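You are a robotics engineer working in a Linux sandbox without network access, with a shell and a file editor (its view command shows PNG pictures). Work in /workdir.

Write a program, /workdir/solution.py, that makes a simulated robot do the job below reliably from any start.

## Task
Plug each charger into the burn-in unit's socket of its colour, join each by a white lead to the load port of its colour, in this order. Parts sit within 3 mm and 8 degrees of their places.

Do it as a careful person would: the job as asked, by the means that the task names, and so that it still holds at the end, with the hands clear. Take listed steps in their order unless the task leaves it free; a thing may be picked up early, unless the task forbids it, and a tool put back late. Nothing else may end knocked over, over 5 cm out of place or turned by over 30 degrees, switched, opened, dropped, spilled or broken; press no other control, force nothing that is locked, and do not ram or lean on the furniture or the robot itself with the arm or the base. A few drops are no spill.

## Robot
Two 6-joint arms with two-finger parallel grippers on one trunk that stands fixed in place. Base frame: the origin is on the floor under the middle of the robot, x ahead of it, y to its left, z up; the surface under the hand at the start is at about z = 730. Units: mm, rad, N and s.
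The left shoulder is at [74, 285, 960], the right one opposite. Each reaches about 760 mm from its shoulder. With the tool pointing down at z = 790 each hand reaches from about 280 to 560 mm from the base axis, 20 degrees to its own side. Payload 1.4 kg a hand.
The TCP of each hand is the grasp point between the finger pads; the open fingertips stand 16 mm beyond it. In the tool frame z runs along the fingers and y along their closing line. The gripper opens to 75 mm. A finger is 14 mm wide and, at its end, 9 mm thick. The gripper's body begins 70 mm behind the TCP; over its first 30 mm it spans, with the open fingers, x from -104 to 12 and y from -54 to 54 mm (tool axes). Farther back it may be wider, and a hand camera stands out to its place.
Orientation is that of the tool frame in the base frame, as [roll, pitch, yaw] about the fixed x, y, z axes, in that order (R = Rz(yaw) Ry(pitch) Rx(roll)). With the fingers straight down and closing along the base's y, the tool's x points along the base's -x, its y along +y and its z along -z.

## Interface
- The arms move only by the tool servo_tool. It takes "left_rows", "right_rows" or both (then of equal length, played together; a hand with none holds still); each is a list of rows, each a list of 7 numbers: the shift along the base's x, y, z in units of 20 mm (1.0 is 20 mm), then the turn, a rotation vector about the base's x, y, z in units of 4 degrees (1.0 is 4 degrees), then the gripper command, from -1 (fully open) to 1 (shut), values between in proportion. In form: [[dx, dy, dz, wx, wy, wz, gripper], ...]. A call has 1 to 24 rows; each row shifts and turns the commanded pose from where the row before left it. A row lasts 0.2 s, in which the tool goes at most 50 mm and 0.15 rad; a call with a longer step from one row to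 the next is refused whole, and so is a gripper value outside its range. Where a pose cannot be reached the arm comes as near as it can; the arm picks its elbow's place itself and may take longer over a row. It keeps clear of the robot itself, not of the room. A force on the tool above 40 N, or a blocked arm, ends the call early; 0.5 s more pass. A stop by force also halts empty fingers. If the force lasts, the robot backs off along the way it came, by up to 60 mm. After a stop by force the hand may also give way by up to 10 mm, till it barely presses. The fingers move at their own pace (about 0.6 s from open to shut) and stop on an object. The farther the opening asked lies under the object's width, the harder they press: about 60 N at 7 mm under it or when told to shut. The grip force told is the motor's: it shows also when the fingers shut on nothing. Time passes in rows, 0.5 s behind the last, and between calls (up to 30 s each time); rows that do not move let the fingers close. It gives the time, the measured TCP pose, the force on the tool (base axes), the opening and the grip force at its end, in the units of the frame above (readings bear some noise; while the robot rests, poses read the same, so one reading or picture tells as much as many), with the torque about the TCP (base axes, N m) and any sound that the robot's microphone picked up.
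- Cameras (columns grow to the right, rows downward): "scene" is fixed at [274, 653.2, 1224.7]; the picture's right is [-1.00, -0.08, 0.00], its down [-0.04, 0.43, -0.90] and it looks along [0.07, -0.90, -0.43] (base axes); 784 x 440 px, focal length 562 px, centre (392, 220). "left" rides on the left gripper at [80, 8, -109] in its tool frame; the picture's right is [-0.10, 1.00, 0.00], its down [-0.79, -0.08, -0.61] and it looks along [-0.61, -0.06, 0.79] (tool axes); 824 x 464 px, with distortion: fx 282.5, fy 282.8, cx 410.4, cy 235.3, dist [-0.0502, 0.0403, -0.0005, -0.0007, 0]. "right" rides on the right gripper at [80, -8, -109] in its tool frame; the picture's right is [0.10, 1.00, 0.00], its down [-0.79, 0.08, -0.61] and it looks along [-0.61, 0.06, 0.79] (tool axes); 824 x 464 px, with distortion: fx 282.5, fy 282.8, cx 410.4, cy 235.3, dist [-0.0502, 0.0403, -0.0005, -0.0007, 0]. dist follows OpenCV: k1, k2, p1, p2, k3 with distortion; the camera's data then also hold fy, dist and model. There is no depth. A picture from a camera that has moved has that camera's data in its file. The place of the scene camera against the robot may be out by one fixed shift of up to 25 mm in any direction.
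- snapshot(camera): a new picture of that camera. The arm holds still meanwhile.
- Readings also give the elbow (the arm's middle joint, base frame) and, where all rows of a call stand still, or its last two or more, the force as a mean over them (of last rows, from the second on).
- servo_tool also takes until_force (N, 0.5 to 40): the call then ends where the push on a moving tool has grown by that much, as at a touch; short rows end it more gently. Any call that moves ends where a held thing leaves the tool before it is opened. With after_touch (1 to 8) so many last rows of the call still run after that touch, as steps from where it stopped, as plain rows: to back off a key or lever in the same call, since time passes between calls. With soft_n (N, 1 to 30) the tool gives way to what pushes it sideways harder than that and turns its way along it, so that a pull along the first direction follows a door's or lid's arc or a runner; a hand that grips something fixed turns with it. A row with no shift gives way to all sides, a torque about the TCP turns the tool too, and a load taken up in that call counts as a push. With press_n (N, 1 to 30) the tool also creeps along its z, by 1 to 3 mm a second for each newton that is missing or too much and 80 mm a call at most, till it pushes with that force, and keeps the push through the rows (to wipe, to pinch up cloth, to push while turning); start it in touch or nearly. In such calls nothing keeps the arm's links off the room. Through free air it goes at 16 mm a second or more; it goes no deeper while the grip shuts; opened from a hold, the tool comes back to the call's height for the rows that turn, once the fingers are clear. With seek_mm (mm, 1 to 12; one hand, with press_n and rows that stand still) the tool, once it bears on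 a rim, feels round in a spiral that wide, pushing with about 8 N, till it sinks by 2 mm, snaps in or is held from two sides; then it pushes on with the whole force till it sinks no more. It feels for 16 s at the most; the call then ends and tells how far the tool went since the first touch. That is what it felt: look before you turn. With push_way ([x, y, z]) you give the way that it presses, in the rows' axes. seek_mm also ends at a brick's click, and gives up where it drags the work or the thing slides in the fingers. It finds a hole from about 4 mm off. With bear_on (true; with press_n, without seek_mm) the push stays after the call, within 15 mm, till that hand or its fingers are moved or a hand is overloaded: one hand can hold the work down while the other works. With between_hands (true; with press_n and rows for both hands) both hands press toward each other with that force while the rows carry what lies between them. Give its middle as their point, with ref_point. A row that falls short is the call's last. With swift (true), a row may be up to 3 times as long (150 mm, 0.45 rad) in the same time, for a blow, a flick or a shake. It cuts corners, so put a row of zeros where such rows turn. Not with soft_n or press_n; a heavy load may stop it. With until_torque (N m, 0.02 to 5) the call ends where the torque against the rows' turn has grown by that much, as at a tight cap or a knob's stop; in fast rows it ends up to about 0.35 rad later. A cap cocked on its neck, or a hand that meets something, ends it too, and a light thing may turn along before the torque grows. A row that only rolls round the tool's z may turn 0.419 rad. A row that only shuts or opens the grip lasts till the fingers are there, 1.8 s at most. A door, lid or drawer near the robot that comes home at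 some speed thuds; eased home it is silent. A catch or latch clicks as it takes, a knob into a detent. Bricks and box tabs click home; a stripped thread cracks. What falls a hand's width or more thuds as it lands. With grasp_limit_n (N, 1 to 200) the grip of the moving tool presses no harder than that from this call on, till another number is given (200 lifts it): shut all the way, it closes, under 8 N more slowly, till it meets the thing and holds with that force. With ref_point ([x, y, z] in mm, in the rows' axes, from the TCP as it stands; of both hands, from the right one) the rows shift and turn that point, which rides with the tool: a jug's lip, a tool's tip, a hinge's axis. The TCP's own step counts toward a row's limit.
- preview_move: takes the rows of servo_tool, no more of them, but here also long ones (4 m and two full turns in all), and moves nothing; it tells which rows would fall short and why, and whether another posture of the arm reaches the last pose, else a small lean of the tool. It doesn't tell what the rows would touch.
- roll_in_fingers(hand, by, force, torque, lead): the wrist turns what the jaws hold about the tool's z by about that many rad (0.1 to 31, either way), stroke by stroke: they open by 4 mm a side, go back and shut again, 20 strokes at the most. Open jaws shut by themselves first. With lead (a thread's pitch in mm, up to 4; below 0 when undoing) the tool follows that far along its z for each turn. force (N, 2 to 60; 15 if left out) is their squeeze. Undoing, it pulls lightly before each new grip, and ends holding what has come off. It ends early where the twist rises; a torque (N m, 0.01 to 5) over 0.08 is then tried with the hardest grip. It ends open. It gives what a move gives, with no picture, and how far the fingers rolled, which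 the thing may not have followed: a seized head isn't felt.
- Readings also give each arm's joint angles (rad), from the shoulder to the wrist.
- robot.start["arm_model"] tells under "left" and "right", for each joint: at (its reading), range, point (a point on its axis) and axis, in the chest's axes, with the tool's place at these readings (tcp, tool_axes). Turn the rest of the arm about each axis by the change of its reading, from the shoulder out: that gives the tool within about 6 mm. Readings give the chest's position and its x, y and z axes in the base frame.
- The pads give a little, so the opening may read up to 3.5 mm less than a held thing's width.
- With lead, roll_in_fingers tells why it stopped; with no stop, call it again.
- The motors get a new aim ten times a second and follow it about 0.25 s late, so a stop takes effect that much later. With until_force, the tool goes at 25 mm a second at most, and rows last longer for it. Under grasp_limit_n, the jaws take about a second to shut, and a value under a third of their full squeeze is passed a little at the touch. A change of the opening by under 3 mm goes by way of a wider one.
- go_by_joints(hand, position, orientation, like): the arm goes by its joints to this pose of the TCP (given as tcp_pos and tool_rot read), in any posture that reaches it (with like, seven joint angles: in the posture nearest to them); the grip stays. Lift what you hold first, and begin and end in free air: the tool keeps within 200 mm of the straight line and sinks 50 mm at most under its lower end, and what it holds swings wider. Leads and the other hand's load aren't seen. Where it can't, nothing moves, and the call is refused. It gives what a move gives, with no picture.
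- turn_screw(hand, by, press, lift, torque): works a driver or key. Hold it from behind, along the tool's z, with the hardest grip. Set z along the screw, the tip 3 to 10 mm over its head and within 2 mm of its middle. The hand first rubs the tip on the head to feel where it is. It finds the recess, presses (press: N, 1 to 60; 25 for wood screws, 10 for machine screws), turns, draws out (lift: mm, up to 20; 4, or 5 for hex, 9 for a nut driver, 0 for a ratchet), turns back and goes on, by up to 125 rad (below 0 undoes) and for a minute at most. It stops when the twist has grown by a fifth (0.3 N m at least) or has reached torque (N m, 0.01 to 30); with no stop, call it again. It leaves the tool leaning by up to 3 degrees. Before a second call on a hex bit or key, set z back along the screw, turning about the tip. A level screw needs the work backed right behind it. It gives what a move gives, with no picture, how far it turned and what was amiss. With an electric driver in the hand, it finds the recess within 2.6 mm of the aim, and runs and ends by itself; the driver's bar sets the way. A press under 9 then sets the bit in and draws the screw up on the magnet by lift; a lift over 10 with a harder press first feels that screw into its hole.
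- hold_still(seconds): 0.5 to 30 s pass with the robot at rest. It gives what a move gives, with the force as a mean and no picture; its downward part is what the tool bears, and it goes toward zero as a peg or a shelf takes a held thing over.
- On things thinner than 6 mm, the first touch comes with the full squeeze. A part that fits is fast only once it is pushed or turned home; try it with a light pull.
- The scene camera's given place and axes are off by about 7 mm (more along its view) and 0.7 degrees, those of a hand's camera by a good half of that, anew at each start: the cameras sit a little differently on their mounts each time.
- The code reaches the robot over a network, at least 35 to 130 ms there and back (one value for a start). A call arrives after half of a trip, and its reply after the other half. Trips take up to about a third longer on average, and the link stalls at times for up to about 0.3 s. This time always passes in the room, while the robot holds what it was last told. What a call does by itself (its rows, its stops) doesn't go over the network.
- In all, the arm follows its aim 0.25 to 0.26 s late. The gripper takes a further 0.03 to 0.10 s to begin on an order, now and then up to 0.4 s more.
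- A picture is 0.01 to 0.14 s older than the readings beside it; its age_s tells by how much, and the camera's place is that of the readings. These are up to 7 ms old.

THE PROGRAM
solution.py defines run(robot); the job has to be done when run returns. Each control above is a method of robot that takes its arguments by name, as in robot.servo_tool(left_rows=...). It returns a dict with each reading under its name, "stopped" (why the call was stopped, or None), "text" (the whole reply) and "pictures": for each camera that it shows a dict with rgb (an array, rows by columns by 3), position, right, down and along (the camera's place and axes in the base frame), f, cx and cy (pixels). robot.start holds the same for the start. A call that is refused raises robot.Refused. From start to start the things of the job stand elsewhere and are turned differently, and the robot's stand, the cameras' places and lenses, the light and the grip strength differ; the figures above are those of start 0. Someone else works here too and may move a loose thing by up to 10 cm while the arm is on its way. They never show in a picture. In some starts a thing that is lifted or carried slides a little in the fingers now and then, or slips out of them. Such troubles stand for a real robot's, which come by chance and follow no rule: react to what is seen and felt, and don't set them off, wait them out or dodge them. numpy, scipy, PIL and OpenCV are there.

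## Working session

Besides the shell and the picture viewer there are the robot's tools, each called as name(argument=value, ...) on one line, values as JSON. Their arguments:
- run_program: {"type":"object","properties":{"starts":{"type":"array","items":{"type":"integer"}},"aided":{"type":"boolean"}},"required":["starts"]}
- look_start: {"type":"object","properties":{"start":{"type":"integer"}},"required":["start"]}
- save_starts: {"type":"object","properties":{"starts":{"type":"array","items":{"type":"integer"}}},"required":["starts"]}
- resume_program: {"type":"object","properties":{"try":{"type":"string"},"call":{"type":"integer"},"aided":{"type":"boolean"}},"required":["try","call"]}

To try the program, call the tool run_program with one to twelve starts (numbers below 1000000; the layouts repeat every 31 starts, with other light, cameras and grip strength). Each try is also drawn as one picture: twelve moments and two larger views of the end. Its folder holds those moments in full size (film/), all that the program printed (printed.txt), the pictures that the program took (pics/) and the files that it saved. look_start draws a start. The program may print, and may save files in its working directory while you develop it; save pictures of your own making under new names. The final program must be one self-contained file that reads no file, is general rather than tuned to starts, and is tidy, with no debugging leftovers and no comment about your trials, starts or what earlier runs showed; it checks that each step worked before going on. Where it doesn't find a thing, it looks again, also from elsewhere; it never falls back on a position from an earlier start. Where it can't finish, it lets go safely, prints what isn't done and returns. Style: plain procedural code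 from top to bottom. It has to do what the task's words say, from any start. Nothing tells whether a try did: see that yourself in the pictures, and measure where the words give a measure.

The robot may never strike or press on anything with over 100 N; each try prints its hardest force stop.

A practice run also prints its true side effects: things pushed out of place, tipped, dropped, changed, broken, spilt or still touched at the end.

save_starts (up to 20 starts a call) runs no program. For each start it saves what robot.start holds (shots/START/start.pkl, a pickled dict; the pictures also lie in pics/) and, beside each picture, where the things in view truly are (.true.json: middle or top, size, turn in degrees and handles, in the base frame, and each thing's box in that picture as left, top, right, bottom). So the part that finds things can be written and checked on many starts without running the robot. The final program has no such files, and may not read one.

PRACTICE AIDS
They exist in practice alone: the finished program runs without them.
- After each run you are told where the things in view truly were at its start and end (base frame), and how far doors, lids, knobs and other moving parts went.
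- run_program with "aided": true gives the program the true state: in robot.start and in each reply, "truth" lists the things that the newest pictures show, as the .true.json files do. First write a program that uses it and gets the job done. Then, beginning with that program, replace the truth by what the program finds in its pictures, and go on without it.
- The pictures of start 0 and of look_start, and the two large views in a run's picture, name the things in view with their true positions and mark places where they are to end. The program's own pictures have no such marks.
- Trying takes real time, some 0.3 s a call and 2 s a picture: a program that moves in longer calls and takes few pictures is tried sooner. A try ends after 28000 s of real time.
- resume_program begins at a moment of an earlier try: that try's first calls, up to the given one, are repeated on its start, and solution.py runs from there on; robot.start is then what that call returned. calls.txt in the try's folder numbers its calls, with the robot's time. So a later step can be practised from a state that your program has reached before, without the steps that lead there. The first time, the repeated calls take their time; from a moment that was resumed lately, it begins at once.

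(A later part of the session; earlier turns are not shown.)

```bash
cd /workdir; cat runs/014_start0/out.txt | sed -e 's/SURVEY \[[^]]*\]/SURVEY/' -e 's/stops so far.*N | stopped/stopped/' | cut -c1-170 | head -130
```

```text
bearings 0.61 1.00 [  80.     7.9 -104.1  -28.6  -31.3   91.7]
bearings 0.63 1.00 [  79.5   -7.7 -101.4  -30.6  -27.8   81.1]
{'yellow': 208.0, 'blue': 104.0, 'orange': 0.0, 'purple': -104.0, 'pink': -208.0}
10 t=23 SURVEY #1 or(-64,150,-29)95 pu(-49,87,4)92 ye(-44,-11,23)97 pi(-40,-128,-4)98 bl(-53,-219,2)96 wi(-94,256,-6)91 na(-98,214,-5)79 wi(-179,132,20)97 na(-164,93,20)8
SET ASIDE right charger yellow [-44.5 -11.1  23.4] [-127.  177.    0.] [-30.3   0.    9.3   0.  140.    0. ] 0
15  pick None U0.97 4.4 q0.97 [-45.  -11.3  10.3  23.4] off [ 1.1 -0.9 61.6 -1.3  0.4 -0.8] ye[513, -128, 740] y23.0 t90
17  pick 28 U0.96 0.7 q0.96 [-45.3 -11.5  10.1  23.3] off [-0.8  0.3 28.7 -0.1  0.3 -0. ] ye[513, -128, 740] y23.0 t90
19  pick 0 U0.89 0.6 q0.71 [-45.6 -11.5   9.8  23.3] off [ 0.5 -0.2  2.3 -0.   0.3 -0.1] ye[513, -128, 740] y23.0 t90
21  pick 0 U0.89 0.6 q0.66 [-45.5 -11.5   9.9  23.2] off [-0.7 -0.1  0.4 -0.   0.6 -0. ] ye[513, -128, 740] y23.0 t90
  gripped 37.2 [ 0.7  0.1 -0.4  0.1 -0.4  0. ]
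33 t=65 SURVEY #2 ye(-124,172,0)96 or(-100,171,149)69 pu(-49,87,3)90 pi(-40,-128,-4)99 bl(-53,-218,3)97 wi(-95,256,-6)87 na(-99,214,-3)70 wi(-179,132,20)98 na(-164,93,20)
PLUG IN charger orange [-100.1  171.3  149. ] to 0.0 None overlap 26
SET ASIDE left charger orange [-100.1  171.3  149. ] [-105.    19.    74.5] [  -9.7   -0.     9.3 -169.1    0.    61.6] 0
81  pick None U0.97 4.9 q0.63 [-102.   172.2   10.2  148.3] off [-3.  -4.8 66.4 -0.1 -0.4  0.9] or[493, 44, 740] y-32.0 t90
83  pick 28 U0.94 1.7 q0.60 [-103.   172.9   10.1  148.1] off [ 0.2 -1.8 28.3 -0.2 -0.   0.7] or[493, 44, 740] y-32.0 t90
85  pick 0 U0.91 0.7 q0.51 [-102.4  172.7    9.8  148.1] off [ 1.8 -1.2  1.5 -0.1 -0.3  0.7] or[493, 44, 740] y-32.0 t90
87  pick 0 U0.89 0.3 q0.52 [-102.7  172.8    9.8  148.3] off [ 2.2 -0.3 -0.4 -0.2 -0.4  0.4] or[493, 44, 740] y-32.0 t90
89  pick 0 U0.89 0.3 q0.53 [-102.5  172.7    9.7  148.1] off [ 0.4 -0.2 -0.8 -0.2 -0.4  0.5] or[493, 44, 740] y-32.0 t90
  gripped 36.9 [-0.4  0.2  0.8  0.1  0.2 -0.5]
102 t=123 SURVEY #3 ye(-123,172,0)98 pu(-49,87,3)93 or(-122,-23,-105)98 pi(-40,-128,-3)98 bl(-53,-219,2)95 wi(-94,256,-5)89 na(-98,214,-5)66 wi(-179,132,20)97 na(-163,93,
PLUG IN charger yellow [-123.8  172.3    0.8] to 208.0 left overlap 0
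106  pick None U0.98 7.4 q0.98 [-125.1  172.     9.6    0. ] off [-4.9  5.  68.3  1.4  1.8  0.3] ye[432, 60, 740] y0.0 t90
108  pick 28 U0.94 1.3 q0.98 [-125.2  172.     8.8   -0.2] off [-0.5  2.4 27.8  0.5  0.4  0.5] ye[432, 60, 740] y0.0 t90
110  pick 0 U0.91 1.1 q0.97 [-125.1  172.     8.6   -0.1] off [-1.2  2.8 -0.3  0.5  0.7  0.4] ye[432, 60, 740] y0.0 t90
  gripped 37.3 [ 1.2 -2.8  0.3 -0.4 -0.1 -0.4]
  search 0.63 0.72 [ 0.1  0.2  1.4 -0.  -2.5 -0. ]
115  in hand q0.63 U0.85 3.8 [ 1.3  0.2  0.1 -0.  -0.4 -0. ] 37.3 ye[507, 97, 774] y0.0 t89
117   tip U0.88 0.5 [-4.7  1.9  0.3  0.1 -0.3  0.2] q0.93 [ 0.1 -0.1  0.1 -0.2 -0.1] F [-1.8  0.6  0.1] ye[537, 97, 757] y-1.0 t90 
119   tip U0.87 4.2 [-2.  -2.2  1.   0.2 -0.6  0.1] q0.89 [ 0.1 -0.1  0.1 -0.2 -0.1] F [-13.8   3.5   3.2] ye[540, 93, 758] y-1.0 t90 
121   tip U0.87 1.5 [ 1.7  1.   0.3  0.1 -1.4  0.3] q0.94 [ 0.1 -0.1  0.1 -0.1 -0.1] F [-5.   2.  -3.6] ye[543, 96, 757] y0.0 t91 
123   tip U0.90 1.8 [ 6.   1.1  0.5 -0.  -1.1  0.5] q0.94 [ 0.1 -0.1  0.1 -0.1 -0.1] F [-8.5  0.3 -5.5] ye[548, 96, 757] y0.0 t90 
125   tip U0.88 0.6 [ 8.8  1.2  0.5 -0.4 -0.4  0.4] q0.96 [ 0.  -0.1 -0.  -0.1 -0.1] F [-13.7   2.1  -1.6] ye[551, 96, 757] y0.0 t89 
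127   tip U0.87 0.7 [9.2 1.2 0.5 0.1 0.2 0.4] q0.96 [ 0.  -0.1 -0.  -0.1 -0.1] F [-15.8   2.2   1.3] ye[551, 96, 757] y0.0 t89 
129   tip U0.87 0.9 [ 9.7  1.2  0.5  0.  -0.1  0.3] q0.92 [ 0.1 -0.1 -0.  -0.  -0. ] F [-16.2   1.4   2.9] ye[552, 96, 757] y0.0 t89 
131   tip U0.86 1.2 [14.   1.1  0.7 -0.2 -0.9  0.5] q0.95 [ 0.1 -0.  -0.  -0.1 -0.1] F [-17.9   0.7  -1.5] ye[556, 96, 757] y0.0 t90 snap
133   tip U0.85 0.9 [13.7  1.2  0.6  0.1 -0.1  0.6] q0.97 [ 0.1 -0.1  0.  -0.1 -0.1] F [-26.6   2.3   0.8] ye[556, 96, 757] y0.0 t89 snap
  seated? charger U0.88 9.4 q0.92 [-0.5  0.   0.2 -0.4  1.4 -0.1]
143 t=193 SURVEY #4 pu(-49,87,3)90 or(-110,15,73)97 pi(-40,-128,-3)97 bl(-53,-219,2)98 wi(-94,256,-4)88 na(-7,237,177)58 na(-98,214,-5)78 wi(-179,132,20)94 na(-164,93,20)
PLUG IN charger orange [-110.6   15.9   73.4] to 0.0 right overlap 0
146  pick None U0.86 3.6 q0.11 [-99.9   1.7   9.8  78.6] off [13.9 12.8 63.9 -0.9 -0.1 -6. ] 
157 t=225 SURVEY #5 pu(-49,87,3)96 or(-118,-99,-102)95 pi(-40,-128,-3)97 bl(-53,-219,2)97 wi(-95,256,-5)86 wi(-10,233,178)56 na(-99,214,-5)80 wi(-179,132,20)95 na(-164,94
PLUG IN charger orange [-118.2  -99.2 -102.8] to 0.0 None overlap 0
SET ASIDE right charger orange [-118.2  -99.2 -102.8] [-50.    0.  -51.4] [ -14.5   -0.     9.3 -177.3    0.    31.3] 0
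174  pick None U0.86 5.7 q0.76 [-117.8  -99.7    9.7 -101.4] off [ 5.3  2.7 63.   0.5 -0.8 -1.7] or[455, -197, 740] y258.0 t90
176  pick 28 U0.80 0.8 q0.83 [-118.1  -99.1    9.6 -101.3] off [ 1.7 -0.7 28.2  0.4 -0.1 -0.6] or[455, -197, 740] y258.0 t90
178  pick 0 U0.76 1.8 q0.76 [-117.9  -98.8   10.  -101.7] off [ 1.5 -0.3  1.3 -0.3 -0.3  0. ] or[455, -197, 740] y258.0 t90
180  pick 0 U0.80 0.3 q0.77 [-117.7  -98.8   10.2 -101.4] off [ 0.9 -1.6 -1.  -0.2 -0.2 -0.1] or[455, -197, 740] y258.0 t90
  gripped 37.2 [-0.9  1.6  1.   0.3  0.4  0.1]
   STOP right right hand out of reach, approached as far as the arm can: row 3 (row 3: joint 4 at its end (1 is at the shoulder); short by 5.0 mm and 0.052 rad)
   STOP right right hand out of reach, approached as far as the arm can: row 1 (row 1: the arm can't take that pose from this posture; short by 0.0 mm and 0.122 rad)
   STOP right right hand out of reach, approached as far as the arm can: row 20 (row 20: joint 4 at its end (1 is at the shoulder); short by 10.0 mm and 0.087 rad)
199 t=298 SURVEY #6 or(-77,17,-74)66 na(-196,-77,-3)60 wi(-199,-115,11)57 na(-205,-211,-22)80 na(-225,-249,-28)59
PLUG IN charger orange [-77.3  17.  -74.8] to 0.0 None overlap 0
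SET ASIDE left charger orange [-77.3  17.  -74.8] [-90. -21.   0.] [-30.3   0.    9.3   0.  140.    0. ] 0
212  pick None U0.94 5.8 q0.10 [-62.1  20.6  10.1 -69.7] off [ -3.4 -16.2  62.    1.6  -0.8  -4.4] or[504, -72, 740] y-80.0 t90
224 t=330 SURVEY #7 pu(-51,96,14)93 or(-63,25,-82)79 pi(-44,-127,-3)85 bl(-53,-218,2)97 wi(-114,261,-2)72 wi(-101,259,-2)84 na(-121,220,-4)80 na(-107,216,-3)87 wi(-206,14
PLUG IN charger orange [-63.7  25.7 -82. ] to 0.0 None overlap 0
SET ASIDE right charger orange [-63.7  25.7 -82. ] [-50. -12.   0.] [-20.    0.    9.3   0.  180.    0. ] 0
231  pick None U0.83 7.1 q0.86 [-63.2  26.    9.7 -80.4] off [ 20.3 -14.9  63.3  -3.    0.3  -0.9] or[504, -72, 740] y-80.0 t90
233  pick 28 U0.88 2.5 q0.88 [-63.6  26.   10.  -80.5] off [12.8 -7.4 30.1 -2.   2.3 -0.7] or[504, -72, 740] y-80.0 t90
235  pick 0 U0.91 0.8 q0.75 [-64.8  26.4  10.  -80.7] off [11.7 -5.7  1.  -1.6  2.3 -0.2] or[503, -72, 740] y-81.0 t90
237  pick 0 U0.91 0.7 q0.72 [-65.   26.6  10.3 -80.8] off [ 7.  -5.4  0.3 -1.6  2.2  0.3] or[503, -72, 740] y-81.0 t90
239  pick 0 U0.91 0.2 q0.72 [-64.9  26.6  10.2 -80.7] off [ 6.9 -5.4  0.2 -1.6  2.3  0.3] or[503, -72, 740] y-81.0 t90
241  pick 0 U0.92 0.5 q0.72 [-65.   26.6  10.3 -80.8] off [ 6.8 -5.5  0.1 -1.6  2.2  0.3] or[503, -72, 740] y-81.0 t90
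243  pick 0 U0.93 0.5 q0.70 [-65.1  26.7  10.3 -80.9] off [ 6.8 -5.5 -0.1 -1.7  2.2  0.3] or[503, -72, 740] y-81.0 t90
254 t=390 SURVEY #8 pu(-51,96,14)96 or(-65,26,-83)73 pi(-41,-128,-3)99 bl(-53,-219,2)97 wi(-96,257,-5)91 na(-99,214,-5)84 wi(-179,132,20)95 na(-165,93,21)98 wi(-156,-24,-
PLUG IN charger orange [-65.5  26.  -83.6] to 0.0 None overlap 0
SET ASIDE right charger orange [-65.5  26.  -83.6] [-50. -13.   0.] [-20.    0.    9.3   0.  180.    0. ] 0
261  pick None U0.83 6.0 q0.47 [-65.5  24.8   9.8 -80.7] off [ 16.4 -13.3  64.2  -2.5   0.5  -2.2] or[502, -72, 740] y-81.0 t90
263  pick 28 U0.91 1.7 q0.79 [-65.8  26.2   9.7 -80.7] off [ 12.4 -10.4  24.4  -2.4   2.4  -0.3] or[502, -72, 740] y-81.0 t90
265  pick 0 U0.90 1.3 q0.71 [-66.6  26.5  10.1 -80.8] off [12.1 -5.6  0.3 -1.8  2.2 -0.2] or[501, -72, 740] y-81.0 t90
267  pick 0 U0.89 0.4 q0.67 [-66.8  26.6  10.1 -80.6] off [ 7.7 -4.2 -1.6 -1.6  2.2  0.1] or[501, -72, 740] y-81.0 t90
269  pick 0 U0.93 0.7 q0.67 [-66.9  26.6  10.2 -80.6] off [ 7.9 -5.5 -2.5 -1.9  2.1  0. ] or[501, -72, 740] y-81.0 t90
271  pick 0 U0.93 0.5 q0.66 [-67.   26.7  10.1 -80.5] off [ 7.5 -5.6 -2.4 -1.9  2.1 -0.1] or[501, -72, 740] y-81.0 t90
273  pick 0 U0.91 0.3 q0.66 [-67.5  26.7  10.1 -80.3] off [ 6.9 -5.7 -2.3 -2.   2.1 -0.3] or[500, -72, 740] y-80.0 t90
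284 t=447 SURVEY #9 pu(-51,96,14)95 or(-74,68,99)69 pi(-40,-128,-3)98 bl(-53,-219,2)96 wi(-95,256,-4)92 na(-99,214,-5)88 wi(-179,132,20)93 na(-164,93,20)96 wi(-156,-24,-9
SET ASIDE right charger blue [ -53.2 -219.3    2.8] [-50. 159.   0.] [-25.5   0.    9.3   0.  160.    0. ] 0
288  pick None U0.98 3.4 q0.94 [ -53.3 -219.2   10.1    3. ] off [ -7.5 -13.8  61.9  -2.8   3.2  -0.6] bl[503, -332, 740] y3.0 t90
290  pick 28 U0.98 0.5 q0.86 [ -53.5 -219.3   10.1    3.1] off [ -8.4 -12.1  27.5  -2.7   2.8  -0.5] bl[503, -332, 740] y3.0 t90
292  pick 0 U0.92 1.8 q0.74 [ -53.4 -219.6    9.7    3.6] off [-9.7 -5.9 -2.1 -1.5  2.8 -0.8] bl[503, -332, 740] y3.0 t90
294  pick 0 U0.97 0.5 q0.78 [ -52.5 -220.9    9.8    3. ] off [-4.8 -5.6  0.1 -1.6  2.2 -0.3] bl[504, -334, 740] y3.0 t90
296  pick 0 U0.95 0.6 q0.75 [ -52.4 -221.1    9.8    2.8] off [-4.4 -5.5  0.5 -1.6  2.3 -0.2] bl[504, -334, 740] y3.0 t90
298  pick 0 U0.95 0.5 q0.74 [ -52.3 -221.     9.8    2.9] off [-4.5 -5.6  0.5 -1.6  2.3 -0.2] bl[504, -334, 740] y3.0 t90
300  pick 0 U0.96 0.5 q0.76 [ -52.2 -221.2    9.9    2.9] off [-4.4 -5.6  0.2 -1.6  2.4 -0.3] bl[504, -334, 740] y3.0 t90
311 t=502 SURVEY #10 pu(-52,97,14)95 or(-68,26,-82)78 pi(-40,-128,-3)98 bl(-52,-220,5)96 wi(-94,256,-5)91 na(-99,214,-5)85 wi(-179,132,20)95 na(-166,93,20)97 wi(-156,-23,
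SET ASIDE right charger blue [ -52.3 -220.6    5. ] [-50. 159.   0.] [-25.5   0.    9.3   0.  160.    0. ] 0
315  pick None U0.98 4.1 q0.92 [ -52.3 -221.3   10.1    4.7] off [ -7.6 -14.6  61.6  -2.4   2.9  -0.8] bl[504, -334, 740] y4.0 t90
317  pick 28 U0.98 0.4 q0.88 [ -52.5 -221.2   10.     5. ] off [ -7.5 -11.7  27.8  -2.5   2.8  -0.7] bl[504, -334, 740] y4.0 t90
319  pick 0 U0.97 2.1 q0.76 [ -52.4 -221.7    9.8    5.1] off [-7.8 -5.7  0.6 -1.1  2.9 -0.7] bl[504, -335, 740] y5.0 t90
321  pick 0 U0.96 1.1 q0.76 [ -51.7 -223.1    9.7    4.9] off [-5.7 -5.7 -0.3 -1.5  2.6 -0.6] bl[505, -336, 740] y5.0 t90
323  pick 0 U0.96 0.4 q0.75 [ -51.6 -223.5    9.9    4.9] off [-5.4 -5.7 -0.3 -1.6  2.6 -0.6] bl[505, -337, 740] y5.0 t90
325  pick 0 U0.97 0.9 q0.76 [ -51.1 -223.8   10.     4.8] off [-5.1 -5.7  0.1 -1.6  2.7 -0.5] bl[506, -337, 740] y5.0 t90
327  pick 0 U0.95 0.4 q0.75 [ -51.1 -224.2    9.8    5.2] off [-5.6 -5.8 -0.5 -1.6  2.7 -1. ] bl[506, -337, 740] y5.0 t90
338 t=552 SURVEY #11 pu(-51,96,14)95 or(-75,68,100)74 pi(-40,-128,-3)98 bl(-50,-224,4)97 wi(-96,257,-4)90 na(-99,214,-5)83 wi(-181,132,20)97 na(-165,93,20)97 wi(-156,-24,
SET ASIDE right charger blue [ -50.5 -224.4    4.9] [-50. 159.   0.] [-25.5   0.    9.3   0.  160.    0. ] 0
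342  pick None U0.98 4.0 q0.95 [ -50.6 -224.7   10.     5.3] off [ -9.6 -13.1  61.7  -2.4   2.7  -1.6] bl[506, -338, 740] y5.0 t90
344  pick 28 U0.96 1.1 q0.88 [ -50.8 -224.7   10.     5.4] off [ -9.4 -11.8  27.4  -2.3   2.6  -1.6] bl[506, -338, 740] y5.0 t90
346  pick 0 U0.95 2.1 q0.78 [ -51.1 -224.7    9.9    5.8] off [-9.  -5.6  1.5 -1.4  2.6 -0.9] bl[506, -338, 740] y6.0 t90
348  pick 0 U0.97 0.9 q0.75 [ -50.3 -225.6    9.8    5.6] off [-6.  -5.7 -1.2 -1.4  2.6 -0.7] bl[506, -339, 740] y5.0 t90
350  pick 0 U0.95 0.4 q0.72 [ -50.1 -225.8    9.8    5.7] off [-7.7 -5.5 -2.  -1.4  2.9 -0.8] bl[507, -339, 740] y5.0 t90
352  pick 0 U0.96 0.2 q0.74 [ -50.1 -225.8    9.8    5.7] off [-7.6 -5.6 -2.  -1.4  2.9 -0.8] bl[507, -339, 740] y5.0 t90
354  pick 0 U0.95 0.7 q0.72 [ -50.  -225.8    9.7    5.7] off [-7.2 -5.7 -1.6 -1.5  2.8 -0.8] bl[507, -339, 740] y5.0 t90
365 t=599 SURVEY #12 pu(-52,97,14)94 or(-75,67,99)74 pi(-41,-128,-3)97 bl(-49,-225,5)97 wi(-96,257,-5)92 na(-99,214,-5)85 wi(-179,132,20)96 na(-166,93,21)97 wi(-156,-23,-
SET ASIDE right charger blue [ -49.6 -225.4    5.6] [-50. 159.   0.] [-25.5   0.    9.3   0.  160.    0. ] 0
369  pick None U0.97 3.6 q0.94 [ -49.9 -226.    10.1    5.3] off [ -7.7 -14.   62.1  -2.6   2.9  -0.9] bl[507, -339, 740] y5.0 t90
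371  pick 28 U0.96 0.9 q0.86 [ -50.  -226.    10.     5.3] off [ -8.5 -12.7  27.9  -2.3   2.7  -0.7] bl[507, -339, 740] y5.0 t90
373  pick 0 U0.95 2.3 q0.77 [ -49.8 -226.4    9.9    5.8] off [-9.3 -5.9  1.  -1.2  2.8 -0.8] bl[507, -340, 740] y5.0 t90
375  pick 0 U0.96 0.6 q0.75 [ -49.4 -227.1    9.9    5.7] off [-7.3 -5.9 -0.1 -1.3  2.6 -0.7] bl[508, -340, 740] y5.0 t90
377  pick 0 U0.95 0.3 q0.74 [ -48.6 -228.4    9.9    5.6] off [-5.2 -5.7  0.8 -1.3  2.2 -0.6] bl[508, -342, 740] y5.0 t90
379  pick 0 U0.95 0.6 q0.71 [ -48.1 -229.     9.8    5.7] off [-4.8 -5.8  0.1 -1.3  2.4 -0.7] bl[509, -342, 740] y5.0 t90
381  pick 0 U0.96 0.7 q0.77 [ -48.1 -229.9    9.9    5.8] off [-5.3 -5.9 -0.  -1.3  2.5 -0.9] bl[509, -343, 740] y6.0 t90
392 t=655 SURVEY #13 pu(-52,97,14)93 or(-68,26,-83)77 pi(-40,-128,-3)96 bl(-47,-229,6)97 wi(-94,256,-6)93 na(-99,214,-5)88 wi(-179,132,20)95 na(-166,93,20)96 wi(-156,-24,
SET ASIDE right charger blue [ -47.7 -229.7    6.6] [-50. 159.   0.] [-25.5   0.    9.3   0.  160.    0. ] 0
396  pick None U0.98 3.1 q0.94 [ -47.9 -230.2   10.2    6.6] off [ -8.7 -13.   62.5  -2.2   3.   -0.8] bl[508, -344, 740] y6.0 t90
398  pick 28 U0.97 0.9 q0.91 [ -48.2 -230.2   10.2    6.6] off [ -9.5 -12.8  29.5  -2.3   2.8  -0.9] bl[508, -344, 740] y6.0 t90
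400  pick 0 U0.95 1.8 q0.75 [ -47.7 -231.9   10.     7.3] off [-11.1  -6.1   0.8  -1.1   2.9  -1.3] bl[509, -346, 740] y7.0 t90
402  pick 0 U0.96 0.7 q0.77 [ -45.5 -234.4   10.1    7. ] off [-7.1 -5.9  0.4 -1.6  2.6 -0.7] bl[511, -348, 740] y7.0 t90
404  pick 0 U0.96 0.8 q0.76 [ -45.  -235.    10.     7.3] off [-5.5 -5.9  0.3 -1.6  2.6 -0.7] bl[512, -349, 740] y7.0 t90
406  pick 0 U0.95 0.3 q0.75 [ -44.4 -236.3    9.9    7.4] off [-5.1 -6.   0.4 -1.6  2.6 -0.8] bl[512, -350, 740] y7.0 t90
408  pick 0 U0.94 0.3 q0.70 [ -44.4 -237.4   10.     7.3] off [-5.  -6.  -0.1 -1.7  2.6 -0.8] bl[512, -351, 740] y7.0 t90
419 t=712 SURVEY #14 pu(-52,97,14)92 or(-67,26,-82)77 pi(-40,-128,-3)97 bl(-43,-237,7)97 wi(-95,256,-5)91 na(-99,214,-5)81 wi(-179,132,20)98 na(-166,93,21)97 wi(-156,-23,
SET ASIDE right charger blue [ -43.9 -237.4    7.1] [-50. 159.   0.] [-25.5   0.    9.3   0.  160.    0. ] 0
423  pick None U0.97 3.0 q0.93 [ -44.  -237.6   10.1    7.5] off [-10.1 -14.4  63.1  -2.2   2.8  -1.2] bl[512, -351, 740] y7.0 t90
425  pick 28 U0.97 1.2 q0.89 [ -44.3 -237.6   10.1    7.5] off [-10.1 -14.3  28.6  -2.3   2.5  -1.2] bl[512, -351, 740] y7.0 t90
427  pick 0 U0.96 1.6 q0.79 [ -42.3 -238.    10.    14. ] off [-11.4  -7.2   0.4  -0.9   2.6  -7.1] bl[515, -353, 740] y14.0 t90
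429  pick 0 U0.95 0.4 q0.71 [ -40.2 -241.6    9.9   12.9] off [-6.3 -5.4 -0.2 -2.1  2.3  0. ] bl[517, -357, 740] y12.0 t90
431  pick 0 U0.95 0.6 q0.72 [ -39.9 -242.5    9.9   13.6] off [-6.3 -5.6 -0.2 -1.8  2.6 -0.8] bl[517, -357, 740] y13.0 t90
433  pick 0 U0.96 0.6 q0.74 [ -39.9 -242.6   10.1   13.6] off [-6.1 -5.4 -0.1 -1.3  2.4 -0.5] bl[517, -358, 740] y13.0 t90
435  pick 0 U0.96 0.4 q0.71 [ -39.8 -242.5   10.1   13.6] off [-6.2 -5.4 -0.  -1.3  2.4 -0.4] bl[517, -358, 740] y13.0 t90
446 t=769 SURVEY #15 pu(-52,97,14)93 or(-75,68,100)75 pi(-40,-128,-3)99 bl(-38,-243,13)96 wi(-94,256,-6)91 na(-98,214,-6)84 wi(-179,132,20)95 na(-166,93,21)97 wi(-156,-23
```

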